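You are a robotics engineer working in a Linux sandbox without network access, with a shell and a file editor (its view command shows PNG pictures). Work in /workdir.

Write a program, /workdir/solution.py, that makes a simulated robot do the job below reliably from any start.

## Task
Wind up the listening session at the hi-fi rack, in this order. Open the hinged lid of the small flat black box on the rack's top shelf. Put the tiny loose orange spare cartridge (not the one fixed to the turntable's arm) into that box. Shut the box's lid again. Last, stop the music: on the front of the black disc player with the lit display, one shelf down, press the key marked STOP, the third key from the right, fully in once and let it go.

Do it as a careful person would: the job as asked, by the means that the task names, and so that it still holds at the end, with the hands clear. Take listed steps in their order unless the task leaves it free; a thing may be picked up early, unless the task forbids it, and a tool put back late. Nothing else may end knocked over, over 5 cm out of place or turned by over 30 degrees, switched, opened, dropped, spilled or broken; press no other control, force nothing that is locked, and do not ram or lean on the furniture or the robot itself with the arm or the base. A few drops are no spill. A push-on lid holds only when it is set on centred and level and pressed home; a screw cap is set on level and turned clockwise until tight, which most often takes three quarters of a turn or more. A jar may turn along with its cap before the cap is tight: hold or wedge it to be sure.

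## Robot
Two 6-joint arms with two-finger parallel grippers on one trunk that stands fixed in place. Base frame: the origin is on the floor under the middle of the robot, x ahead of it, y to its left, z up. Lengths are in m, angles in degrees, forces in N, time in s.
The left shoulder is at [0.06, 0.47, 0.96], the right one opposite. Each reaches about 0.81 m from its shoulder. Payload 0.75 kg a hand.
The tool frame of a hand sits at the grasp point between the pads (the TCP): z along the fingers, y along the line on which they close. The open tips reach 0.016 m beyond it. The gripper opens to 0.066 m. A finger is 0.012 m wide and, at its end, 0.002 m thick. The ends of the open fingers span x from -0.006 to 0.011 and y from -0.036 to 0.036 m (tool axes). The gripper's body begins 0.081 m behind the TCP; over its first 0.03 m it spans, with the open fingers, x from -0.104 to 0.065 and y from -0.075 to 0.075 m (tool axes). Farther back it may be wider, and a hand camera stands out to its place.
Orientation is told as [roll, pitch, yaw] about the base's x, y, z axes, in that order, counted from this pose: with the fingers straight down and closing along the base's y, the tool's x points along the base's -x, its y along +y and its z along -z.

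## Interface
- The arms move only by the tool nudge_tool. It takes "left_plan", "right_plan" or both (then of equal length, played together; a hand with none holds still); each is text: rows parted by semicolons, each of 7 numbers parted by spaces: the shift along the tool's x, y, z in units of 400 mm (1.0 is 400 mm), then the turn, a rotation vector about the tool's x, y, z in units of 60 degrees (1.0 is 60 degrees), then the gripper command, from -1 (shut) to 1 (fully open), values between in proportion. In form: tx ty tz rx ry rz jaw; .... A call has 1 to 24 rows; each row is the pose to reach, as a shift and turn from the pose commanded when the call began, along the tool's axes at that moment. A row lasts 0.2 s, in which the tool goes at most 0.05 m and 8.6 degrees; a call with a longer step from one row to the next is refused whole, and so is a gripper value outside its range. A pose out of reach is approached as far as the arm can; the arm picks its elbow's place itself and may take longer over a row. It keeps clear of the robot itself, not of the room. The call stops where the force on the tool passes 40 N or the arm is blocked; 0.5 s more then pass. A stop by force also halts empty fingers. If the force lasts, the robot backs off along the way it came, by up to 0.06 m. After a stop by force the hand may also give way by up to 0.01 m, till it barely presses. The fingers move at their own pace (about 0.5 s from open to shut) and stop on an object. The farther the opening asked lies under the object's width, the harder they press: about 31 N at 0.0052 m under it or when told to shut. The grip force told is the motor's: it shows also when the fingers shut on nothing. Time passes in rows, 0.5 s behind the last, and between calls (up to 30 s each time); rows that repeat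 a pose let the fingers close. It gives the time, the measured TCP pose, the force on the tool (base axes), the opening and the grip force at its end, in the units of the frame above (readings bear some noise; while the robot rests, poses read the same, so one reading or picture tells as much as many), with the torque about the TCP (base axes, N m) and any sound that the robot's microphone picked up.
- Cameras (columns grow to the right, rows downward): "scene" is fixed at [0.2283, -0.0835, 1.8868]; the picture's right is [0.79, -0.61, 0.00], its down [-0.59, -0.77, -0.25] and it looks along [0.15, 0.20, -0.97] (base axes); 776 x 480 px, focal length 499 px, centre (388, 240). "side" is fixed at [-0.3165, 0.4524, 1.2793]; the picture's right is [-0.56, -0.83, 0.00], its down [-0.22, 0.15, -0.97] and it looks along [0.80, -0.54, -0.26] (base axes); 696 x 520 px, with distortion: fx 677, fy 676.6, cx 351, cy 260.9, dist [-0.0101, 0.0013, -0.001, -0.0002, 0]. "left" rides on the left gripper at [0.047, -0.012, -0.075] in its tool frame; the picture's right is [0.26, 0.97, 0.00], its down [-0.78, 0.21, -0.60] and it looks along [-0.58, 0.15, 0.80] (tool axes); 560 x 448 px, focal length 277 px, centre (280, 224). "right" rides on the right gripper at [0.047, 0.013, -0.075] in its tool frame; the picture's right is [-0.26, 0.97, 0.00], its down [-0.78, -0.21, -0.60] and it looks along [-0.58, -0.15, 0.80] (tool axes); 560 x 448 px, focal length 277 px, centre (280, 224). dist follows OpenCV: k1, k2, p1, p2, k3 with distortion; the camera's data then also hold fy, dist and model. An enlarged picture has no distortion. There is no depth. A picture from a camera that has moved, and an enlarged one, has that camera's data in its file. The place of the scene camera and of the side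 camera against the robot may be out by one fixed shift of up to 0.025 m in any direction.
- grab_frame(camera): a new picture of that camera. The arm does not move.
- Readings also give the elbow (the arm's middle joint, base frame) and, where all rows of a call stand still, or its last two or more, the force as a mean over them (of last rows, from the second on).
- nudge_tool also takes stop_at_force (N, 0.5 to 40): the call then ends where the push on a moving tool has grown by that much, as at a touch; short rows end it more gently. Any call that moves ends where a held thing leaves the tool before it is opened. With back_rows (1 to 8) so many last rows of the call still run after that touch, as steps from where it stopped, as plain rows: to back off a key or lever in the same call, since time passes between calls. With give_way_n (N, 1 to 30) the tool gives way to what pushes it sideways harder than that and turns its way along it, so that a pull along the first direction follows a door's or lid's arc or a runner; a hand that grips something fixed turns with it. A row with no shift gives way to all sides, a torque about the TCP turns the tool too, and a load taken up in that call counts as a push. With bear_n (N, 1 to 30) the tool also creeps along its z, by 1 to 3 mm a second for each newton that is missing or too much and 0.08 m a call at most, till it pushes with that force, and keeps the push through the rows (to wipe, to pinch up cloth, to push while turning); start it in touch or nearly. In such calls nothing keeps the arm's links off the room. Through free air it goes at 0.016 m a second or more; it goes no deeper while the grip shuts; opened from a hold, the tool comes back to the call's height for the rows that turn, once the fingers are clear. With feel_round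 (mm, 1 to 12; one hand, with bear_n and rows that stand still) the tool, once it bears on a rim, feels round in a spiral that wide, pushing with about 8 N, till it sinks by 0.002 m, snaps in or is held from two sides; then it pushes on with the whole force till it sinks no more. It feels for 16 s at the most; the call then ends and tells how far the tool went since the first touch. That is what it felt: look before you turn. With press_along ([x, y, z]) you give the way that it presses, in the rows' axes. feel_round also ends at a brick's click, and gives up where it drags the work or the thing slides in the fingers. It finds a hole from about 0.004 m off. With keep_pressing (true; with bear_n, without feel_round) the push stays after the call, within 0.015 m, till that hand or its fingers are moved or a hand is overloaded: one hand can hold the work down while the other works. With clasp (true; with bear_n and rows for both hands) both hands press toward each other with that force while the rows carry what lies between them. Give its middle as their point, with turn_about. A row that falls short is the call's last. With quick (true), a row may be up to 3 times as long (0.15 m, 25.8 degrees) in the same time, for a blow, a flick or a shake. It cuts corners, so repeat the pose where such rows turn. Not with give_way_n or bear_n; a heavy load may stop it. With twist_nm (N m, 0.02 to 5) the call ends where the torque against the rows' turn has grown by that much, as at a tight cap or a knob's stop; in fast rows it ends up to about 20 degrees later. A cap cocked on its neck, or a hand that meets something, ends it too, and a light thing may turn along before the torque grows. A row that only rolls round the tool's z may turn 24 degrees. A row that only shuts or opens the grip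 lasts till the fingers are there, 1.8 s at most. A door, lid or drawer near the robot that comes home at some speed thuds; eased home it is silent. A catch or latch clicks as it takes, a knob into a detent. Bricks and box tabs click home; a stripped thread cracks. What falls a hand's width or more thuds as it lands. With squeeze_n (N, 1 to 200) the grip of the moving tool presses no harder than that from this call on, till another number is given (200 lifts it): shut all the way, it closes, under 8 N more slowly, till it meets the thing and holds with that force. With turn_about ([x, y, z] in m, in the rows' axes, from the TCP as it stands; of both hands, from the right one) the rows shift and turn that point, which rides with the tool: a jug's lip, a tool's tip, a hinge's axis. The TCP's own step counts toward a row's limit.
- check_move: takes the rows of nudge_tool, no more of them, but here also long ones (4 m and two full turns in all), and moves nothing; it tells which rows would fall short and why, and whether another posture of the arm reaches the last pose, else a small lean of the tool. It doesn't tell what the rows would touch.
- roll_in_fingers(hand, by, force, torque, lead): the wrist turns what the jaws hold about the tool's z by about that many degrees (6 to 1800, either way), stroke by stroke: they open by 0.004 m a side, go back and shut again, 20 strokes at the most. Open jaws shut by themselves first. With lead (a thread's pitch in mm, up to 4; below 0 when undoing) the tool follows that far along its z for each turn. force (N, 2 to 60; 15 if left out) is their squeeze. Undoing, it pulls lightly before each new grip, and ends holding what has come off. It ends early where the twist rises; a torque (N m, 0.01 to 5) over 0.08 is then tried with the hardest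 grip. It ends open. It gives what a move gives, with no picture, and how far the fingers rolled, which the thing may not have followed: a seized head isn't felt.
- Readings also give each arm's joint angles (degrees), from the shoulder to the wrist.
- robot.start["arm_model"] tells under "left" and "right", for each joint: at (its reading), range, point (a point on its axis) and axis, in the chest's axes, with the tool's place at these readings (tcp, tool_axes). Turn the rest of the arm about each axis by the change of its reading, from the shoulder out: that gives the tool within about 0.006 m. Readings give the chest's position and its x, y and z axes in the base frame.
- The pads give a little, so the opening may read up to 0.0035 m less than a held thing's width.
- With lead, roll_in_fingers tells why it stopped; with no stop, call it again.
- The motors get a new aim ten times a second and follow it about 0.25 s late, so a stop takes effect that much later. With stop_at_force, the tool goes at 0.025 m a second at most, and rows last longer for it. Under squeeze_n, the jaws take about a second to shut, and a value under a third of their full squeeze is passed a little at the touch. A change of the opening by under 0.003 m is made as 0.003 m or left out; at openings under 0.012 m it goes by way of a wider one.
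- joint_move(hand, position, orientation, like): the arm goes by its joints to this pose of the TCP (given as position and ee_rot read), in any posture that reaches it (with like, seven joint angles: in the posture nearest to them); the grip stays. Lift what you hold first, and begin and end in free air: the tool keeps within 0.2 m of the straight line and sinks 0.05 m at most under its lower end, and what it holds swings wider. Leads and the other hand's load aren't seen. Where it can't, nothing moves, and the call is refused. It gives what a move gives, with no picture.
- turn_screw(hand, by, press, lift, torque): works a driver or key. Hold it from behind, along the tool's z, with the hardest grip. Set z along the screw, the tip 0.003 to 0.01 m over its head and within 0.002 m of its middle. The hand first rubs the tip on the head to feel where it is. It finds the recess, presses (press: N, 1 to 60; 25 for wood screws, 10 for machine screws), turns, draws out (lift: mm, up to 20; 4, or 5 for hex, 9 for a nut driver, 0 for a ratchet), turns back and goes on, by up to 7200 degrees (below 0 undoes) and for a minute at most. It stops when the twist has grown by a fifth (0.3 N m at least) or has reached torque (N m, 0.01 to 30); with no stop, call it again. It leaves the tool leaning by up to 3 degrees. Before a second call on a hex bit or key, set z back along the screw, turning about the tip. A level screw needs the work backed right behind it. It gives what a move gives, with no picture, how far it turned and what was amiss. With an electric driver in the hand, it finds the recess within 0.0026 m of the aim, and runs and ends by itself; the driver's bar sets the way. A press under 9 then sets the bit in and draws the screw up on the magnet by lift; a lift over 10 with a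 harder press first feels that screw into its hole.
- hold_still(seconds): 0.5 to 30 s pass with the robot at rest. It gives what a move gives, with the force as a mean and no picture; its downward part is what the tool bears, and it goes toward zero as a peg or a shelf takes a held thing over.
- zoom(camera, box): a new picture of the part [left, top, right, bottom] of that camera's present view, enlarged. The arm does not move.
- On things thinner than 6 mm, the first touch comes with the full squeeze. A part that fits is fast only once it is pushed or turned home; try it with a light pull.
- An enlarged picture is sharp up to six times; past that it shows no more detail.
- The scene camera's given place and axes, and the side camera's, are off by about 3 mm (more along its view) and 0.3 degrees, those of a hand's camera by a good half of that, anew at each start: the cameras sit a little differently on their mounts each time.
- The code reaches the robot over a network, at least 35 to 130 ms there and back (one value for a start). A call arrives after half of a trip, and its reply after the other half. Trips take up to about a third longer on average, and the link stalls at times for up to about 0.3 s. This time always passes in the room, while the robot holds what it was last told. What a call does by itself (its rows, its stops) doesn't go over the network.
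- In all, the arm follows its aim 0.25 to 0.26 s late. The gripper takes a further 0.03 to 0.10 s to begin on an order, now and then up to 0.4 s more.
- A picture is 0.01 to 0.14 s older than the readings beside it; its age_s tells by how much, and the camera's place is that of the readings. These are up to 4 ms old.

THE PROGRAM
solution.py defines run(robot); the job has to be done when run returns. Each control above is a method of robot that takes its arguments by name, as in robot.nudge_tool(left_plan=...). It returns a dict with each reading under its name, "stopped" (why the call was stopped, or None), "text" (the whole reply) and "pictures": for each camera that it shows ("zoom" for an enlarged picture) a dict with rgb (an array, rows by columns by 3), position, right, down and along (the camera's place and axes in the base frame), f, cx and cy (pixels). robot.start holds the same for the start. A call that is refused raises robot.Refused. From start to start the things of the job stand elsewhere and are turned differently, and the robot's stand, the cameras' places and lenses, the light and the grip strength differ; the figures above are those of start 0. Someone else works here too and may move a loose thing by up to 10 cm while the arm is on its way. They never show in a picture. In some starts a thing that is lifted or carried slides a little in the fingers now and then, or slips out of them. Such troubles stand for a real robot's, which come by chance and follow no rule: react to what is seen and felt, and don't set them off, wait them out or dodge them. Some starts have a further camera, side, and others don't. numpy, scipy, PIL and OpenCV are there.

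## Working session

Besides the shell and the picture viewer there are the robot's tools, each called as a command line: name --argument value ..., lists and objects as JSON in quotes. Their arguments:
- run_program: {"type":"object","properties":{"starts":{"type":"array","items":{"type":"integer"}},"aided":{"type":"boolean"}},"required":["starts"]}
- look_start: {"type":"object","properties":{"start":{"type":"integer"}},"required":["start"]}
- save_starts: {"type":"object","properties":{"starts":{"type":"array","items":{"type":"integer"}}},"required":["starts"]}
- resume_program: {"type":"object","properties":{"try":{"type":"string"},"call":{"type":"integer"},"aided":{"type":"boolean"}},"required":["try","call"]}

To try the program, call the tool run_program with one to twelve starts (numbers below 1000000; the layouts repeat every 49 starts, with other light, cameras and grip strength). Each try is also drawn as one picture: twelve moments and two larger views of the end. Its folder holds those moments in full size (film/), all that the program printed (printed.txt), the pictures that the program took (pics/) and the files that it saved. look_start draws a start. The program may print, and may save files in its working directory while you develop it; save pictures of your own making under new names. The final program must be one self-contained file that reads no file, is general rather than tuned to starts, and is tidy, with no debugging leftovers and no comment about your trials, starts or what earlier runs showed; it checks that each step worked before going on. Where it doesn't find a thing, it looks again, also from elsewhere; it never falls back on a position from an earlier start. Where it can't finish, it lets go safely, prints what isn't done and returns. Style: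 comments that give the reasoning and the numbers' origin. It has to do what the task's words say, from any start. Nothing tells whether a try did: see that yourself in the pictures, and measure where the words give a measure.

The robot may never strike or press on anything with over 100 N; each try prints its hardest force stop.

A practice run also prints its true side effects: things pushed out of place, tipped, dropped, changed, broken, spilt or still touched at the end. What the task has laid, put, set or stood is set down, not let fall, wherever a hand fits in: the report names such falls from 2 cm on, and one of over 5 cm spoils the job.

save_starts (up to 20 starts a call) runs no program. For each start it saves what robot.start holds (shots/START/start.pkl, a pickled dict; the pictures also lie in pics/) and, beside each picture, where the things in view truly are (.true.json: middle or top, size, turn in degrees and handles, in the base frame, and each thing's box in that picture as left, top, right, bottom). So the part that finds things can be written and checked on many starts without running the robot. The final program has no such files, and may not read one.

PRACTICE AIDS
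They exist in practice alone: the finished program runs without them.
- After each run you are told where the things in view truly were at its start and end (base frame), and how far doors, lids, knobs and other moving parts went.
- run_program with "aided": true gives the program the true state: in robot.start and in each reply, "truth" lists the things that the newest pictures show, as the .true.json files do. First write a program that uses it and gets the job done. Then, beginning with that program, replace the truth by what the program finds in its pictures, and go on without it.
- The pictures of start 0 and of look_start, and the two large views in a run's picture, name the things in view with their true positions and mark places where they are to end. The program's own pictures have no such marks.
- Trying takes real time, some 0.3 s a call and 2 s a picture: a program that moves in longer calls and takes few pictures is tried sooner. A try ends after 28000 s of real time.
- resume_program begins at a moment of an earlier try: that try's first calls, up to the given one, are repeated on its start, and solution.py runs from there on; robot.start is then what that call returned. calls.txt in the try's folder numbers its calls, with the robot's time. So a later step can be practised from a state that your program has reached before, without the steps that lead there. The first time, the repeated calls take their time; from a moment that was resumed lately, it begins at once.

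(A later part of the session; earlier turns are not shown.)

run_program --starts '[14,15,25,26,27,28,29,7]' --aided true

```text
start 14: the program ran to its end; ended at 351 s after 164 calls; force stops 0; side effects: none; picture: runs/056_start14/film.png
truly, at the start (base frame, m): stylus box lid middle [0.49, 0.259, 0.916], turned to -0.0 degrees (shut 0.0, open 105.0); spare cartridge middle [0.457, -0.08, 0.893], turned -90.0 degrees; stylus box middle [0.491, 0.259, 0.899], turned -97.0 degrees; disc player stop key middle [0.498, -0.158, 0.701], slid to -0.0 (shut 0.0, open 0.002); brass weight middle [0.515, 0.136, 0.986], turned -90.0 degrees; black turntable start key middle [0.515, -0.211, 0.98], slid to -0.0 (shut 0.0, open 0.002); black turntable speed key middle [0.515, -0.171, 0.98], slid to -0.0 (shut 0.0, open 0.002); fir cone middle [0.551, -0.778, 0.967], turned -96.0 degrees
truly, at the end (base frame, m): stylus box lid middle [0.489, 0.261, 0.916], turned to -0.0 degrees (shut 0.0, open 105.0); spare cartridge middle [0.478, 0.271, 0.899], turned -27.0 degrees; stylus box middle [0.49, 0.261, 0.899], turned -97.0 degrees; disc player stop key middle [0.498, -0.158, 0.701], slid to -0.0 (shut 0.0, open 0.002); black turntable start key middle [0.515, -0.211, 0.98], slid to -0.0 (shut 0.0, open 0.002)
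truly, parts that move: stylus box lid turns from 0 (shut) to 105 (open) degrees: -0 at the start, -0 to 90 on the way, -0 at the end; disc player stop key slides from 0 (shut) to 2 (open) mm: -0 at the start, -0 to 2 on the way, -0 at the end; black turntable start key slides from 0 (shut) to 2 (open) mm: -0 at the start, -0 to -0 on the way, -0 at the end; black turntable speed key slides from 0 (shut) to 2 (open) mm: -0 at the start, -0 to -0 on the way, -0 at the end; turntable lid turns from 0 (shut) to 75 (open) degrees: -0 at the start, -0 to -0 on the way, -0 at the end; black turntable platter turns from 0 (shut) to 360 (open) degrees: -0 at the start, -0 to -0 on the way, 0 at the end; disc tray slides from 0 (shut) to 150 (open) mm: 0 at the start, 0 to 0 on the way, 0 at the end; disc player open key slides from 0 (shut) to 2 (open) mm: -0 at the start, -0 to -0 on the way, -0 at the end
Done.

start 15: the program ran to its end; ended at 351 s after 167 calls; force stops 0; side effects: none; picture: runs/056_start15/film.png
truly, at the start (base frame, m): stylus box lid middle [0.492, 0.304, 0.916], turned to -0.0 degrees (shut 0.0, open 105.0); spare cartridge middle [0.451, 0.069, 0.893], turned 94.0 degrees; stylus box middle [0.493, 0.304, 0.899], turned -85.0 degrees; disc player stop key middle [0.498, -0.108, 0.701], slid to -0.0 (shut 0.0, open 0.002); brass weight middle [0.515, 0.186, 0.986], turned -90.0 degrees; fir cone middle [0.551, -0.728, 0.967], turned -96.0 degrees; black turntable start key middle [0.515, -0.161, 0.98], slid to -0.0 (shut 0.0, open 0.002); black turntable speed key middle [0.515, -0.121, 0.98], slid to -0.0 (shut 0.0, open 0.002)
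truly, at the end (base frame, m): stylus box lid middle [0.492, 0.301, 0.916], turned to -0.0 degrees (shut 0.0, open 105.0); spare cartridge middle [0.478, 0.304, 0.899], turned 163.0 degrees; stylus box middle [0.493, 0.301, 0.899], turned -87.0 degrees; disc player stop key middle [0.498, -0.108, 0.701], slid to -0.0 (shut 0.0, open 0.002); fir cone middle [0.551, -0.728, 0.967], turned -96.0 degrees
truly, parts that move: stylus box lid turns from 0 (shut) to 105 (open) degrees: -0 at the start, -0 to 90 on the way, -0 at the end; disc player stop key slides from 0 (shut) to 2 (open) mm: -0 at the start, -0 to 2 on the way, -0 at the end; black turntable start key slides from 0 (shut) to 2 (open) mm: -0 at the start, -0 to -0 on the way, -0 at the end; black turntable speed key slides from 0 (shut) to 2 (open) mm: -0 at the start, -0 to -0 on the way, -0 at the end; turntable lid turns from 0 (shut) to 75 (open) degrees: -0 at the start, -0 to -0 on the way, -0 at the end; black turntable platter turns from 0 (shut) to 360 (open) degrees: -0 at the start, -0 to -0 on the way, 0 at the end; disc tray slides from 0 (shut) to 150 (open) mm: 0 at the start, 0 to 0 on the way, 0 at the end; disc player open key slides from 0 (shut) to 2 (open) mm: -0 at the start, -0 to -0 on the way, -0 at the end
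Done.

start 25: the program ran to its end; ended at 370 s after 171 calls; force stops 0; side effects: none; picture: runs/056_start25/film.png
truly, at the start (base frame, m): stylus box lid middle [0.529, 0.195, 0.916], turned to -0.0 degrees (shut 0.0, open 105.0); spare cartridge middle [0.504, -0.124, 0.893], turned 179.0 degrees; stylus box middle [0.53, 0.195, 0.899], turned -90.0 degrees; disc player stop key middle [0.548, -0.208, 0.701], slid to -0.0 (shut 0.0, open 0.002); black turntable speed key middle [0.565, -0.221, 0.98], slid to -0.0 (shut 0.0, open 0.002); brass weight middle [0.565, 0.086, 0.986], turned -90.0 degrees; black turntable start key middle [0.565, -0.261, 0.98], slid to -0.0 (shut 0.0, open 0.002); fir cone middle [0.603, 0.822, 0.967], turned -86.0 degrees
truly, at the end (base frame, m): stylus box lid middle [0.527, 0.197, 0.916], turned to -0.0 degrees (shut 0.0, open 105.0); spare cartridge middle [0.512, 0.197, 0.899], turned -114.0 degrees; stylus box middle [0.528, 0.197, 0.899], turned -91.0 degrees; disc player stop key middle [0.548, -0.208, 0.701], slid to -0.0 (shut 0.0, open 0.002); black turntable start key middle [0.565, -0.261, 0.98], slid to -0.0 (shut 0.0, open 0.002)
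truly, parts that move: stylus box lid turns from 0 (shut) to 105 (open) degrees: -0 at the start, -0 to 90 on the way, -0 at the end; disc player stop key slides from 0 (shut) to 2 (open) mm: -0 at the start, -0 to 2 on the way, -0 at the end; black turntable speed key slides from 0 (shut) to 2 (open) mm: -0 at the start, -0 to -0 on the way, -0 at the end; black turntable start key slides from 0 (shut) to 2 (open) mm: -0 at the start, -0 to -0 on the way, -0 at the end; turntable lid turns from 0 (shut) to 75 (open) degrees: -0 at the start, -0 to -0 on the way, -0 at the end; black turntable platter turns from 0 (shut) to 360 (open) degrees: -0 at the start, -0 to -0 on the way, 0 at the end; disc tray slides from 0 (shut) to 150 (open) mm: 0 at the start, 0 to 0 on the way, 0 at the end; disc player open key slides from 0 (shut) to 2 (open) mm: -0 at the start, -0 to -0 on the way, -0 at the end
Done.

start 26: the program ran to its end; ended at 384 s after 179 calls; force stops 0; side effects: none; picture: runs/056_start26/film.png
truly, at the start (base frame, m): stylus box lid middle [0.429, 0.295, 0.916], turned to -0.0 degrees (shut 0.0, open 105.0); spare cartridge middle [0.403, -0.116, 0.893], turned 164.0 degrees; stylus box middle [0.43, 0.295, 0.899], turned -90.0 degrees; disc player stop key middle [0.448, -0.108, 0.701], slid to -0.0 (shut 0.0, open 0.002); brass weight middle [0.465, 0.186, 0.986], turned -90.0 degrees; fir cone middle [0.501, -0.728, 0.967], turned -96.0 degrees; black turntable start key middle [0.465, -0.161, 0.98], slid to -0.0 (shut 0.0, open 0.002); record middle [0.64, 0.054, 0.995], turned -90.0 degrees; black turntable platter middle [0.64, 0.054, 0.981], turned to -0.0 degrees (shut 0.0, open 360.0); turntable lid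 middle [0.621, 0.004, 1.028], turned to -0.0 degrees (shut 0.0, open 75.0); black turntable speed key middle [0.465, -0.121, 0.98], slid to -0.0 (shut 0.0, open 0.002); fir cone middle [0.49, 0.085, 0.791], turned -86.0 degrees
truly, at the end (base frame, m): stylus box lid middle [0.431, 0.289, 0.916], turned to -0.0 degrees (shut 0.0, open 105.0); spare cartridge middle [0.454, 0.295, 0.899], turned -119.0 degrees; stylus box middle [0.432, 0.289, 0.899], turned -89.0 degrees; disc player stop key middle [0.448, -0.108, 0.701], slid to -0.0 (shut 0.0, open 0.002); fir cone middle [0.501, -0.728, 0.967], turned -96.0 degrees; brass weight middle [0.465, 0.186, 0.986], turned -90.0 degrees; black turntable start key middle [0.465, -0.161, 0.98], slid to -0.0 (shut 0.0, open 0.002)
truly, parts that move: stylus box lid turns from 0 (shut) to 105 (open) degrees: -0 at the start, -0 to 90 on the way, -0 at the end; disc player stop key slides from 0 (shut) to 2 (open) mm: -0 at the start, -0 to 2 on the way, -0 at the end; black turntable start key slides from 0 (shut) to 2 (open) mm: -0 at the start, -0 to -0 on the way, -0 at the end; black turntable platter turns from 0 (shut) to 360 (open) degrees: -0 at the start, -0 to -0 on the way, 0 at the end; turntable lid turns from 0 (shut) to 75 (open) degrees: -0 at the start, -0 to -0 on the way, -0 at the end; black turntable speed key slides from 0 (shut) to 2 (open) mm: -0 at the start, -0 to -0 on the way, -0 at the end; disc tray slides from 0 (shut) to 150 (open) mm: 0 at the start, 0 to 0 on the way, 0 at the end; disc player power key slides from 0 (shut) to 2 (open) mm: -0 at the start, -0 to -0 on the way, -0 at the end
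Done.

start 27: the program ran to its end; ended at 252 s after 119 calls; force stops 5, the hardest at 40 N; side effects: stylus box was pushed out of place; picture: runs/056_start27/film.png
truly, at the start (base frame, m): stylus box lid middle [0.533, 0.257, 0.916], turned to -0.0 degrees (shut 0.0, open 105.0); spare cartridge middle [0.507, -0.08, 0.893], turned -90.0 degrees; stylus box middle [0.532, 0.257, 0.899], turned 101.0 degrees; disc player stop key middle [0.548, -0.158, 0.701], slid to -0.0 (shut 0.0, open 0.002); black turntable start key middle [0.565, -0.211, 0.98], slid to -0.0 (shut 0.0, open 0.002); black turntable speed key middle [0.565, -0.171, 0.98], slid to -0.0 (shut 0.0, open 0.002)
truly, at the end (base frame, m): stylus box lid middle [0.577, 0.218, 0.971], turned to 71.1 degrees (shut 0.0, open 105.0); spare cartridge middle [0.583, 0.278, 0.899], turned -110.0 degrees; stylus box middle [0.577, 0.262, 0.899], turned -180.0 degrees; disc player stop key middle [0.548, -0.158, 0.701], slid to -0.0 (shut 0.0, open 0.002)
truly, parts that move: stylus box lid turns from 0 (shut) to 105 (open) degrees: -0 at the start, -0 to 90 on the way, 71.1 at the end; disc player stop key slides from 0 (shut) to 2 (open) mm: -0 at the start, -0 to -0 on the way, -0 at the end; black turntable start key slides from 0 (shut) to 2 (open) mm: -0 at the start, -0 to -0 on the way, -0 at the end; black turntable speed key slides from 0 (shut) to 2 (open) mm: -0 at the start, -0 to -0 on the way, -0 at the end; black turntable platter turns from 0 (shut) to 360 (open) degrees: -0 at the start, -0 to -0 on the way, 0 at the end; turntable lid turns from 0 (shut) to 75 (open) degrees: -0 at the start, -0 to -0 on the way, -0 at the end; disc tray slides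 from 0 (shut) to 150 (open) mm: 0 at the start, 0 to 0 on the way, 0 at the end; disc player open key slides from 0 (shut) to 2 (open) mm: -0 at the start, -0 to -0 on the way, -0 at the end
Stopped, as the left arm can't follow its path. Not done: shut the lid and put the box back; press STOP.

start 28: the program ran to its end; ended at 367 s after 173 calls; force stops 1, the hardest at 40 N; side effects: none; picture: runs/056_start28/film.png
truly, at the start (base frame, m): stylus box lid middle [0.469, 0.201, 0.916], turned to -0.0 degrees (shut 0.0, open 105.0); spare cartridge middle [0.457, -0.13, 0.893], turned -90.0 degrees; stylus box middle [0.47, 0.201, 0.899], turned -91.0 degrees; disc player stop key middle [0.498, -0.208, 0.701], slid to -0.0 (shut 0.0, open 0.002); brass weight middle [0.515, 0.086, 0.986], turned -90.0 degrees; black turntable start key middle [0.515, -0.261, 0.98], slid to -0.0 (shut 0.0, open 0.002); black turntable speed key middle [0.515, -0.221, 0.98], slid to -0.0 (shut 0.0, open 0.002)
truly, at the end (base frame, m): stylus box lid middle [0.473, 0.2, 0.916], turned to -0.0 degrees (shut 0.0, open 105.0); spare cartridge middle [0.461, 0.21, 0.899], turned -15.0 degrees; stylus box middle [0.474, 0.2, 0.899], turned -88.0 degrees; disc player stop key middle [0.498, -0.208, 0.701], slid to -0.0 (shut 0.0, open 0.002); black turntable start key middle [0.515, -0.261, 0.98], slid to -0.0 (shut 0.0, open 0.002); black turntable speed key middle [0.515, -0.221, 0.98], slid to -0.0 (shut 0.0, open 0.002)
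truly, parts that move: stylus box lid turns from 0 (shut) to 105 (open) degrees: -0 at the start, -0 to 90 on the way, -0 at the end; disc player stop key slides from 0 (shut) to 2 (open) mm: -0 at the start, -0 to 2 on the way, -0 at the end; black turntable start key slides from 0 (shut) to 2 (open) mm: -0 at the start, -0 to -0 on the way, -0 at the end; black turntable speed key slides from 0 (shut) to 2 (open) mm: -0 at the start, -0 to -0 on the way, -0 at the end; turntable lid turns from 0 (shut) to 75 (open) degrees: -0 at the start, -0 to -0 on the way, -0 at the end; black turntable platter turns from 0 (shut) to 360 (open) degrees: -0 at the start, -0 to -0 on the way, 0 at the end; disc player open key slides from 0 (shut) to 2 (open) mm: -0 at the start, -0 to -0 on the way, -0 at the end; disc tray slides from 0 (shut) to 150 (open) mm: 0 at the start, 0 to 0 on the way, 0 at the end
Done.

start 29: the program ran to its end; ended at 436 s after 199 calls; force stops 0; side effects: none; picture: runs/056_start29/film.png
truly, at the start (base frame, m): stylus box lid middle [0.529, 0.195, 0.916], turned to -0.0 degrees (shut 0.0, open 105.0); spare cartridge middle [0.5, -0.23, 0.893], turned -12.0 degrees; stylus box middle [0.53, 0.195, 0.899], turned -90.0 degrees; disc player stop key middle [0.548, -0.208, 0.701], slid to -0.0 (shut 0.0, open 0.002); brass weight middle [0.565, 0.086, 0.986], turned -90.0 degrees; black turntable speed key middle [0.565, -0.221, 0.98], slid to -0.0 (shut 0.0, open 0.002); black turntable start key middle [0.565, -0.261, 0.98], slid to -0.0 (shut 0.0, open 0.002)
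truly, at the end (base frame, m): stylus box lid middle [0.559, 0.194, 0.916], turned to -0.0 degrees (shut 0.0, open 105.0); spare cartridge middle [0.553, 0.201, 0.899], turned 65.0 degrees; stylus box middle [0.56, 0.194, 0.899], turned -96.0 degrees; disc player stop key middle [0.548, -0.208, 0.701], slid to -0.0 (shut 0.0, open 0.002); black turntable start key middle [0.565, -0.261, 0.98], slid to -0.0 (shut 0.0, open 0.002)
truly, parts that move: stylus box lid turns from 0 (shut) to 105 (open) degrees: -0 at the start, -0 to 90 on the way, -0 at the end; disc player stop key slides from 0 (shut) to 2 (open) mm: -0 at the start, -0 to 2 on the way, -0 at the end; black turntable speed key slides from 0 (shut) to 2 (open) mm: -0 at the start, -0 to -0 on the way, -0 at the end; black turntable start key slides from 0 (shut) to 2 (open) mm: -0 at the start, -0 to -0 on the way, -0 at the end; turntable lid turns from 0 (shut) to 75 (open) degrees: -0 at the start, -0 to -0 on the way, -0 at the end; black turntable platter turns from 0 (shut) to 360 (open) degrees: -0 at the start, -0 to -0 on the way, 0 at the end; disc tray slides from 0 (shut) to 150 (open) mm: 0 at the start, 0 to 0 on the way, 0 at the end; disc player open key slides from 0 (shut) to 2 (open) mm: -0 at the start, -0 to -0 on the way, -0 at the end
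Done.

start 7: the program ran to its end; ended at 368 s after 173 calls; force stops 0; side effects: none; picture: runs/056_start7/film.png
truly, at the start (base frame, m): stylus box lid middle [0.41, 0.159, 0.916], turned to -0.0 degrees (shut 0.0, open 105.0); spare cartridge middle [0.357, -0.18, 0.893], turned -90.0 degrees; stylus box middle [0.411, 0.159, 0.899], turned -103.0 degrees; disc player stop key middle [0.398, -0.258, 0.701], slid to -0.0 (shut 0.0, open 0.002); brass weight middle [0.415, 0.036, 0.986], turned -90.0 degrees; black turntable speed key middle [0.415, -0.271, 0.98], slid to -0.0 (shut 0.0, open 0.002); black turntable start key middle [0.415, -0.311, 0.98], slid to -0.0 (shut 0.0, open 0.002); turntable lid middle [0.571, -0.146, 1.028], turned to -0.0 degrees (shut 0.0, open 75.0); record middle [0.59, -0.096, 0.995], turned -90.0 degrees; black turntable platter middle [0.59, -0.096, 0.981], turned to -0.0 degrees (shut 0.0, open 360.0); black turntable middle [0.577, -0.146, 0.952], turned -90.0 degrees; fir cone middle [0.44, -0.065, 0.791], turned -86.0 degrees; fir cone middle [0.45, -0.24, 0.789], turned -88.0 degrees; black turntable cue lever middle [0.632, -0.326, 0.985], turned to -0.0 degrees (shut 0.0, open 50.0)
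truly, at the end (base frame, m): stylus box lid middle [0.404, 0.164, 0.916], turned to -0.0 degrees (shut 0.0, open 105.0); spare cartridge middle [0.398, 0.175, 0.899], turned -46.0 degrees; stylus box middle [0.405, 0.164, 0.899], turned -112.0 degrees; disc player stop key middle [0.398, -0.258, 0.701], slid to -0.0 (shut 0.0, open 0.002); black turntable start key middle [0.415, -0.311, 0.98], slid to -0.0 (shut 0.0, open 0.002); black turntable speed key middle [0.415, -0.271, 0.98], slid to -0.0 (shut 0.0, open 0.002)
truly, parts that move: stylus box lid turns from 0 (shut) to 105 (open) degrees: -0 at the start, -0 to 90 on the way, -0 at the end; disc player stop key slides from 0 (shut) to 2 (open) mm: -0 at the start, -0 to 2 on the way, -0 at the end; black turntable speed key slides from 0 (shut) to 2 (open) mm: -0 at the start, -0 to -0 on the way, -0 at the end; black turntable start key slides from 0 (shut) to 2 (open) mm: -0 at the start, -0 to -0 on the way, -0 at the end; turntable lid turns from 0 (shut) to 75 (open) degrees: -0 at the start, -0 to -0 on the way, -0 at the end; black turntable platter turns from 0 (shut) to 360 (open) degrees: -0 at the start, -0 to -0 on the way, 0 at the end; black turntable cue lever turns from 0 (shut) to 50 (open) degrees: -0 at the start, -0 to -0 on the way, -0 at the end; disc tray slides from 0 (shut) to 150 (open) mm: 0 at the start, 0 to 0 on the way, 0 at the end
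Done.
```

```bash
cd /workdir; ./sm.sh 056; cat tr.sh; grep -n -A80 '>> shut_lid' runs/056_start27/trace.txt | cut -c1-260
```

```text
== 056_start14 [-4.  -0.5 -2.5] Done.
seek_box h(13,65,-7) h(46,91,-23) h(2,86,-49) h(52,73,-94) crack 119/3.4 get_under+ raise(58,67,90) pick+ carry lower(58,67,26) press(61,64,0) h(61,64,-89) h(4,73,-41) h(12,67,-7) press_key+
== 056_start15 [1.5 1.  1. ] Done.
seek_box h(15,60,5) h(47,91,-13) h(2,88,-43) h(51,73,-98) crack 118/3.4 get_under+ raise(58,67,90) pick+ carry lower(58,67,26) press(60,65,0) h(60,65,-90) h(3,75,-38) h(48,76,3) h(15,57,3) press_key+
== 056_start25 [ 2.5  1.  -2. ] Done.
seek_box h(2,51,0) h(47,84,-27) h(0,73,-78) h(51,65,-89) crack 120/3.3 get_under+ raise(52,67,90) pick+ carry lower(53,66,26) press(55,64,0) h(55,64,-89) h(2,76,-43) h(42,80,-14) h(0,53,-1) press_key+
== 056_start26 [ 5.   7.5 -3.5] Done.
seek_box h(2,51,0) h(44,91,-16) h(1,88,-41) h(50,83,-70) h(52,65,-95) crack 117/3.4 get_under+ raise(57,67,90) pick+ carry lower(57,67,25) press(61,64,0) h(61,64,-89) h(2,71,-42) h(51,70,1) h(4,45,1) press_key+
== 056_start27 [-5.5 -1.  -1. ] Stopped, as the left arm can't follow its path. Not done: shut the lid and put the box back; press S
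seek_box h(4,63,-169) h(36,84,-140) h(-4,76,-97) h(51,64,-86) crack 117/3.3 get_under+ raise(47,67,90) !pick pick+ carry !sweep_li !sweep_li !!FAILED the left arm can't follow its path !sweep_li !!FAILED the left arm can't follow its path !sweep_li !!FAILED the left arm can't follow its path
== 056_start28 [ 4.   0.5 -3.5] Done.
seek_box h(-8,57,-1) h(47,81,-30) h(-1,68,-84) h(54,61,-91) !crack_li crack 121/2.8 get_under+ raise(52,67,90) pick+ carry lower(53,67,27) press(54,65,0) h(54,65,-90) h(3,77,-43) h(45,75,-7) h(-4,56,2) press_key+
== 056_start29 [-0.5 -5.  -1.5] Done.
seek_box h(32,45,0) h(-1,90,-23) h(48,84,-46) h(3,77,-87) h(55,62,-87) crack 122/3.4 get_under+ raise(52,67,90) plan_relay pick+ carry pick+ carry lower(51,67,26) press(52,66,0) h(52,66,-90) h(-1,81,-50) h(40,86,-27) h(27,53,-12) h(32,50,-6) press_key+
== 056_start7 [ 2.   1.  -3.5] Done.
seek_box h(33,65,-13) h(-2,87,-42) h(47,76,-79) h(53,61,-91) crack 119/4.3 get_under+ raise(54,67,90) pick- pick+ carry lower(55,67,26) press(55,65,0) h(55,65,-90) h(-2,75,-49) h(27,70,-22) press_key+
#!/bin/bash
# tr.sh run [from regex] [to regex] [keep cartridge]
sed -E 's/(left|right) joints allow.*//; s/  +/ /g; s/ cart (None|\(array.*\)) cpu/ cpu/' /workdir/runs/$1/trace.txt | awk -v a="${2:-.}" -v b="${3:-ZZZZ}" '$0~a{p=1} p{print} p&&$0~b{exit}' | grep -v '^>>' | if [ -z "$4" ]; then sed -E 's/ \| c [-0-9 ]*y[-0-9]* t[0-9]+//'; else cat; fi | sed -E 's/^([a-z_]{1,9})[a-z_]*:/\1:/' | cut -c1-200
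101:>> shut_lid
102->> lower_lid
103-sweep_lid:1165   l n19 t202 tip 47 24 173 h-89 d58 g32 f -28 7 -12 | box 50 67 13 y-90 t0 lid 90.0 | c 56 82 13 y-110 t0 stops so far: 1, the hardest at 40 N
104-sweep_lid:1166   l n4  t204 tip 49 12 154 h-90 d58 g32 f -29 8 -12 | box 50 67 13 y-90 t0 lid 90.0 | c 56 82 13 y-110 t0 STOP stopped in row 4 (left hand): the force on the tool passed its limit a stops so far: 2, the hardest at 40 N
105-sweep_lid:1168   l n16 t208 tip 48 52 148 h-90 d52 g32 f -23 3 -10 | box 49 68 13 y-90 t0 lid 71.1 | c 55 84 13 y-110 t0 stops so far: 2, the hardest at 40 N
106-sweep_lid:1165   l n16 t212 tip 48 26 180 h-89 d58 g0 f -16 4 -5 | box 49 68 13 y-90 t0 lid 71.1 | c 55 84 13 y-110 t0 stops so far: 2, the hardest at 40 N
107-sweep_lid:1166   l n4  t214 tip 49 13 160 h-91 d58 g0 f 19 -4 3 | box 49 68 13 y-90 t0 lid 71.1 | c 55 84 13 y-110 t0 stops so far: 2, the hardest at 40 N
108-sweep_lid:1168   l n27 t216 tip 48 10 147 h-89 d58 g0 f -10 3 -5 | box 49 68 13 y-90 t0 lid 71.1 | c 55 84 13 y-110 t0 STOP stopped in row 6 (left hand): the force on the tool passed its limit a stops so far: 3, the hardest at 40 N
109-FAILED the left arm can't follow its path
110->> withdraw
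111-withdraw:900     l n20 t221 tip -276 284 292 h-12 d81 g0 f 9 0 11 | box 49 68 13 y-90 t0 lid 71.1 | c 55 84 13 y-110 t0 stops so far: 3, the hardest at 40 N
112-withdraw:900     r n2  t222 tip -271 -679 298 h6 d82 g66 f 0 -1 8 | box 49 68 13 y-90 t0 lid 71.1 | c 55 84 13 y-110 t0 stops so far: 3, the hardest at 40 N
113-<< withdraw  box [48. 69. -0.] -91 lid 73 cart (array([52., 82., 13.]), 160) cpu 0.1
114:>> shut_lid
115->> lower_lid
116-sweep_lid:1165   l n21 t227 tip 49 23 180 h-88 d57 g0 f 7 -1 6 | box 49 68 13 y-90 t0 lid 71.1 | c 55 84 13 y-110 t0 stops so far: 3, the hardest at 40 N
117-sweep_lid:1166   l n4  t228 tip 50 13 159 h-90 d58 g0 f 31 -8 9 | box 49 68 13 y-90 t0 lid 71.1 | c 55 84 13 y-110 t0 stops so far: 3, the hardest at 40 N
118-sweep_lid:1168   l n27 t232 tip 47 10 139 h-90 d57 g0 f -15 4 -8 | box 49 68 13 y-90 t0 lid 71.1 | c 55 84 13 y-110 t0 STOP stopped in row 7 (left hand): the force on the tool passed its limit a stops so far: 4, the hardest at 40 N
119-FAILED the left arm can't follow its path
120->> give_up
121->> withdraw
122-withdraw:900     l n19 t236 tip -276 284 292 h-15 d81 g0 f 9 -2 11 | box 49 68 13 y-90 t0 lid 71.1 | c 55 84 13 y-110 t0 stops so far: 4, the hardest at 40 N
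123-withdraw:900     r n2  t237 tip -273 -679 301 h4 d81 g66 f 2 -1 -9 | box 49 68 13 y-90 t0 lid 71.1 | c 55 84 13 y-110 t0 stops so far: 4, the hardest at 40 N
124-<< withdraw  box [48. 69. -0.] -91 lid 73 cart (array([52., 82., 13.]), 160) cpu 0.1
125:>> shut_lid
126->> lower_lid
127-sweep_lid:1165   l n21 t242 tip 48 23 181 h-89 d57 g0 f -16 4 -5 | box 49 68 13 y-90 t0 lid 71.1 | c 55 84 13 y-110 t0 stops so far: 4, the hardest at 40 N
128-sweep_lid:1166   l n4  t244 tip 48 14 169 h-88 d58 g0 f -10 3 -8 | box 49 68 13 y-90 t0 lid 71.1 | c 55 84 13 y-110 t0 stops so far: 4, the hardest at 40 N
129-sweep_lid:1168   l n27 t246 tip 47 10 145 h-91 d58 g0 f -25 8 -11 | box 49 68 13 y-90 t0 lid 71.1 | c 55 84 13 y-110 t0 STOP stopped in row 5 (left hand): the force on the tool passed its limit a stops so far: 5, the hardest at 40 N
130-FAILED the left arm can't follow its path
131->> withdraw
132-withdraw:900     l n20 t251 tip -275 284 292 h-15 d81 g0 f 10 0 11 | box 49 68 13 y-90 t0 lid 71.1 | c 55 84 13 y-110 t0 stops so far: 5, the hardest at 40 N
133-withdraw:900     r n2  t252 tip -270 -679 299 h3 d82 g66 f -2 -1 -2 | box 49 68 13 y-90 t0 lid 71.1 | c 55 84 13 y-110 t0 stops so far: 5, the hardest at 40 N
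134-<< withdraw  box [48. 69. -0.] -91 lid 73 cart (array([52., 82., 13.]), 160) cpu 0.1
135-<< give_up  box [48. 69. -0.] -91 lid 73 cart (array([52., 82., 13.]), 160) cpu 0.4
```

View /workdir/runs/056_start27/film.png

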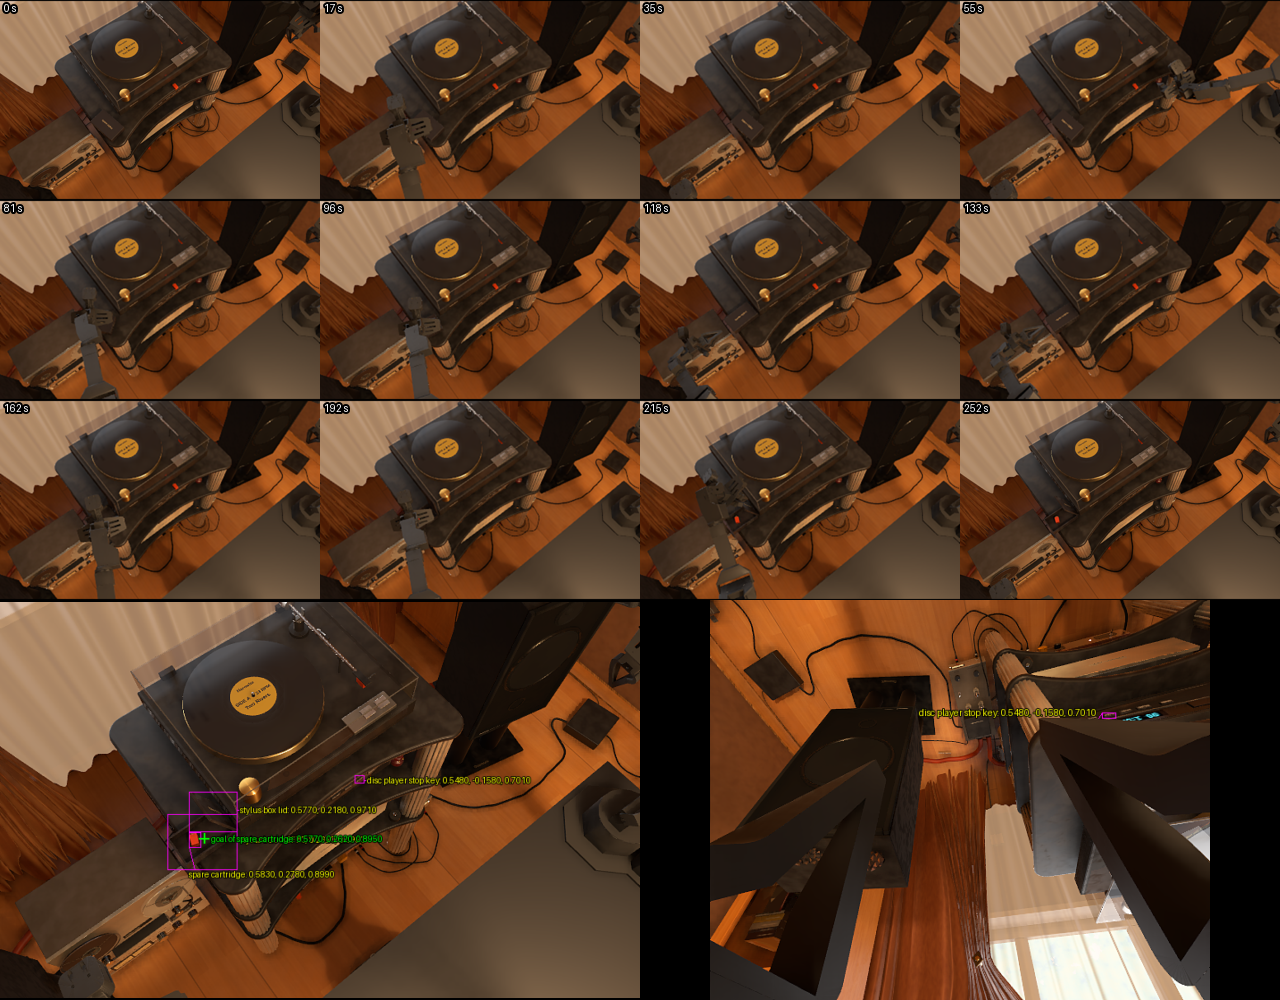

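```bash
cd /workdir; cat > dev/e35.py <<'E'
import pickle,sys,glob,numpy as np
np.set_printoptions(precision=0,suppress=True,linewidth=200)
import re
for d in sorted(sum([glob.glob('/workdir/runs/%s'%a) for a in sys.argv[1:]],[])):
    try: M=pickle.load(open(d+'/moves.pkl','rb'))
    except Exception: continue
    D={}
    for side,who,j0,aims,j1,r in M:
        w=who.split(':')[0]; e=np.degrees(aims[:,2]).min(); k=np.degrees(np.abs(aims[:,4])).min()
        a=D.setdefault(w,[999,999,0]); a[0]=min(a[0],e); a[1]=min(a[1],k); a[2]+=bool(r)
    print(d.split('/')[-1],' '.join('%s %d/%d%s'%(w[:7],a[0],a[1],'!'*a[2]) for w,a in D.items() if a[0]<35 or a[1]<20 or a[2]))
E
python3 dev/e35.py '056_*' '050_*' '049_*' '04[0-8]_*'; ./tr.sh 056_start27 'stow_cart' 'shut_lid' 1
```

```text
040_start7 run 131/31!!!!
041_start7 run 132/32!!!!!!!!!
042_start7 
043_start5 
044_start5 
045_start5 run 86/25!!!!!!!!!!!!!!!!
046_start5 run 81/20!
047_start5 run 86/31!!!!!!!!!!!!
048_start5 run 86/31!!!!!!!!!!!!!!!!!!!!!!!!!!!!!!!!!!!!!!!!
049_start16 tour 28/24
049_start20 pick 28/51
049_start22 sweep_l 28/54
049_start4 pick 32/43 carry 31/17
049_start5 get_und 119/78! carry 76/14 let_go 137/14
049_start8 pick 21/44 carry 21/12
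050_start11 pick 22/48 carry 22/18
050_start12 pick 24/37 carry 22/17
050_start14 
050_start15 
050_start17 carry 63/18 let_go 110/18
050_start19 pick 29/48 carry 46/14 let_go 113/19
050_start20 carry 60/17 let_go 131/17
050_start23 pick 27/54 carry 27/21
056_start14 pick 27/48 carry 27/21
056_start15 
056_start25 tour 26/23 pick 26/40 carry 26/17 sweep_l 33/60 press_l 30/66
056_start26 pick 25/56 carry 34/18
056_start27 pick 24/48! carry 31/18 sweep_l 14/56!!!! withdra 31/89
056_start28 crack_l 75/61! pick 30/50 carry 33/19
056_start29 tour 24/23 carry 40/18 sweep_l 32/59
056_start7 pick 22/55 carry 34/26 thread 109/14 back_ou 90/14
plan_move:1234 r n2 t162 tip -275 -679 305 h5 d81 g66 f 0 0 0 | box 47 67 13 y-90 t0 lid 90.0 | c -21 -274 7 y-90 t0 
<< plan_move box [46. 70. -0.] -89 lid 89.0 cpu 0.2
pick:1280 l n26 t169 tip -44 -274 43 h-4 d36 g66 f -13 31 0 | box 47 67 13 y-90 t0 lid 90.0 | c -21 -274 7 y-90 t0 
pick:1287 l n4 t171 tip -43 -273 27 h-4 d32 g50 f -5 16 -1 | box 47 67 13 y-90 t0 lid 90.0 | c -21 -274 7 y-90 t0 STOP stopped in row 3 (left hand): the force on the tool passed its limit a stops so f
pick:1289 l n7 t173 tip -29 -271 8 h-4 d27 g50 f -6 11 4 | box 47 67 13 y-90 t0 lid 90.0 | c -21 -274 7 y-90 t0 stops so far: 1, the hardest at 40 N
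pick:1290 l n3 t175 tip -28 -272 7 h-4 d26 g15 f -8 20 2 | box 47 67 13 y-90 t0 lid 90.0 | c -20 -273 8 y-93 t1 stops so far: 1, the hardest at 40 N
<< pick True box [46. 70. -0.] -89 lid 89.0 cpu 0.3
carry:1300 l n45 t185 tip 50 83 46 h-19 d61 g15 f -19 6 -4 | box 47 67 13 y-90 t0 lid 90.0 | c 54 81 39 y-110 t40 stops so far: 1, the hardest at 40 N
carry:1303 l n7 t187 tip 57 82 25 h-19 d60 g15 f 5 -1 15 | box 49 67 13 y-90 t0 lid 90.0 | c 61 81 18 y-110 t38 stops so far: 1, the hardest at 40 N
let_go:1307 l n3 t190 tip 57 82 25 h-19 d60 g30 f 0 0 0 | box 50 67 13 y-90 t0 lid 90.0 | c 56 82 13 y-110 t0 stops so far: 1, the hardest at 40 N
let_go:1309 l n7 t192 tip 46 85 59 h-20 d61 g30 f -1 0 -10 | box 50 67 13 y-90 t0 lid 90.0 | c 56 82 13 y-110 t0 stops so far: 1, the hardest at 40 N
<< carry box [46. 70. -0.] -89 lid 89.0 cpu 0.2
tour:944 l n6 t194 tip -53 81 157 h-19 d62 g66 f 14 -7 2 | box 50 67 13 y-90 t0 lid 90.0 | c 56 82 13 y-110 t0 stops so far: 1, the hardest at 40 N
<< look_into_box box [48. 69. -0.] -91 lid 89.0 cpu 3.3
<< stow_cartridge box [48. 69. -0.] -91 lid 89.0 cpu 4.1
```

```bash
cd /workdir; cat dev/fake.py; cat dev/e33.py
```

```text
import sys; sys.path.insert(0,'/workdir')
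import numpy as np, time
from lib_dev import start, truth
class Fake:
    """kinematic stand-in: goes exactly where it is told"""
    class Refused(Exception): pass
    def __init__(s,n,G):
        s.start=start(n); s.start['truth']=list(truth(n).values()); s.G=G; s.o={k:v for k,v in s.start.items() if k!='pictures'}; s.o['stopped']=None; s.o['text']='heard: click'; s.K={a:G['Kinematics'](s.start,a) for a in('left','right')}; s.rows=0
    def put(s,side,P):
        G=s.G; K=s.K[side]; q=K.solve(P,np.radians(s.o[side+'_joint angles'])[K.used]); a=np.zeros(7); a[K.used]=np.degrees(q)
        s.o=dict(s.o); s.o.update({side+'_position':P.p,side+'_ee_rot':G['Rotation'].from_matrix(P.R@G['FINGERS_DOWN']).as_euler('xyz',degrees=True),side+'_joint angles':a})
    def get(s,side): G=s.G; return G['Pose'](G['Rotation'].from_euler('xyz',s.o[side+'_ee_rot'],degrees=True).as_matrix()@G['FINGERS_DOWN'],s.o[side+'_position'])
    def joint_move(s,hand,position,orientation,like):
        G=s.G; s.put(hand,G['Pose'](G['Rotation'].from_euler('xyz',orientation,degrees=True).as_matrix()@G['FINGERS_DOWN'],position)); return s.o
    def nudge_tool(s,left_plan=None,right_plan=None,**kw):
        G=s.G; side='left' if left_plan else 'right'; P0=s.get(side)
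        for r in (left_plan or right_plan).split(';'):
            r=np.array(r.split(),float); s.put(side,P0@G['Pose'](G['turn'](np.radians(r[3:6]*60)),r[:3]*.4)); s.rows+=1
        s.o[side+'_finger_gap']=(r[6]+1)*.033
        return s.o
    def grab_frame(s,camera): return dict(s.o,pictures=s.start['pictures'])
    def zoom(s,**k): return s.o
def setup(n,d=None,cart=None):
    import os; os.chdir('/tmp')
    G={}; exec(compile(open('/workdir/solution.py').read(),'solution.py','exec'),G); G['SAG']*=0; G['FRICTION']*=0; G['dump']=lambda:0
    from lib_dev import rack_d
    f=Fake(n,G); O0=np.r_[rack_d(n)+[.478,.194],.886]; O=O0 if d is None else np.r_[np.add(d,[.478,.194]),.886]; T=truth(n); b=T.get('stylus box'); c=T['spare cartridge']
    P,yw=G['Pose'],G['yawed']; S={'lid':0,'cart':cart(G) if cart else P(yw(c['yaw']+90),np.array(c['centre'])-O0),'room':(1,''),'notes':[]}; J=G['Job']; A=G['Arm']
    G['calibrate']=lambda *a:1; G['find_rack']=lambda v:O; A.look=lambda A:S.update(A=A) or 1
    J.feel_lid=lambda J,h:0
    init=J.__init__
    def i2(j,r): init(j,r); S['J']=j; j.right.views=[1]
    J.__init__=i2
    G['find_box']=lambda v,*a,**k:None if S['J'].lid else (S['J'].box or P(yw(b['yaw']+90),np.array(b['centre'])-O0-[0,0,.013]),0)
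    G['find_open_box']=lambda v,near,*a:near; G['lid_angle']=lambda v,b:S['J'].lid
    G['find_cartridge']=lambda v:S['cart']; G['holds_cartridge']=lambda *a:True; G['find_stop_key']=lambda v:G['STOP_KEY']
    cl,gu=J.crack_lid,J.get_under_lid; J.crack_lid=lambda *a:(cl(*a),.12)[1]; J.get_under_lid=lambda *a:(gu(*a),True)[1]
    sj=A.set_jaw
    def sj2(a,g,**k):
        r=sj(a,g,**k)
        if g==0: a.gap=.02; f.hold=True; z=a.pose.R[:,2]; S['notes'].append('%s h%d d%d'%(a.side[0],np.degrees(np.arctan2(z[1],z[0])),np.degrees(np.arcsin(-z[2]))+.5))
        elif getattr(f,'hold',0): f.hold=False; z=a.pose.R[:,2]; h=np.degrees(np.arctan2(z[1],z[0])); S['cart']=P(yw(h),a.pose@G['TIPS']); S['notes'].append('->y%.2f h%d'%(S['cart'].p[1],h))
        return r
    A.set_jaw=sj2
    fo=A.follow
    def fo2(a,path,**k):
        c=a.clearance(np.array(path),fingers=False,ignore=['loose']).min() if a.origin.any() else 1
        if c<S['room'][0]: S['room']=(c,G['_who']())
        r=fo(a,path,**k)
        if getattr(f,'hold',0): a.gap=.02
        return r
    A.follow=fo2
    return G,f,S,O
if __name__=='__main__':
    for n in map(int,sys.argv[1:]):
        t=time.time(); G,f,S,O=setup(n); c=S['cart']; G['print']=lambda *a,**k:print(*a,**k) if k else S['notes'].append(a[0][:60])
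        try: G['run'](f)
        except Exception as e:
            import traceback; print('   ',[(x.name,x.lineno) for x in traceback.extract_tb(e.__traceback__)][2:],repr(e))
        print(n,(O[:2]-[.478,.194]).round(2),'cart %.2f %d'%(c.p[1],c.yaw),'rows',f.rows,'room %d %s'%(S['room'][0]*1000,S['room'][1]),*S['notes'],'%.0fs'%(time.time()-t),flush=True)
import sys; sys.path.insert(0,'/workdir/dev'); sys.path.insert(0,'/workdir')
from fake import *
import random
random.seed(int(sys.argv[1])); T=time.time()
while time.time()-T<float(sys.argv[2]):
    dx=random.choice((-.15,-.1,-.05,0,.05)); dy=random.choice((-.15,-.1,-.05,0,.05,.1))
    x=random.uniform(*map(float,sys.argv[3:5])); y=random.uniform(-.46,-.06); yaw=random.choice((0,random.uniform(-25,25)+90,random.uniform(-25,25)))
    G,f,S,O=setup(0,(dx,dy),cart=lambda G:G['Pose'](G['yawed'](yaw),[x,y,.0075])); G['begin'](f); J=G['Job'](f); J.left.origin=J.right.origin=O
    J.note_box(G['Pose'](G['AT_WALL'].R,[.055,.067,0]),90); t=time.time(); res='ok'
    try: J.stow_cartridge()
    except Exception as e:
        import traceback; res='FAIL '+repr(e)[:60]+str([(x.name) for x in traceback.extract_tb(e.__traceback__)][2:])
    print('%.2f %.2f x%d y%d yaw%d'%(dx,dy,x*1000,y*1000,yaw),res,'room %d'%(S['room'][0]*1000),*S['notes'],'%.0fs'%(time.time()-t),flush=True)
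```

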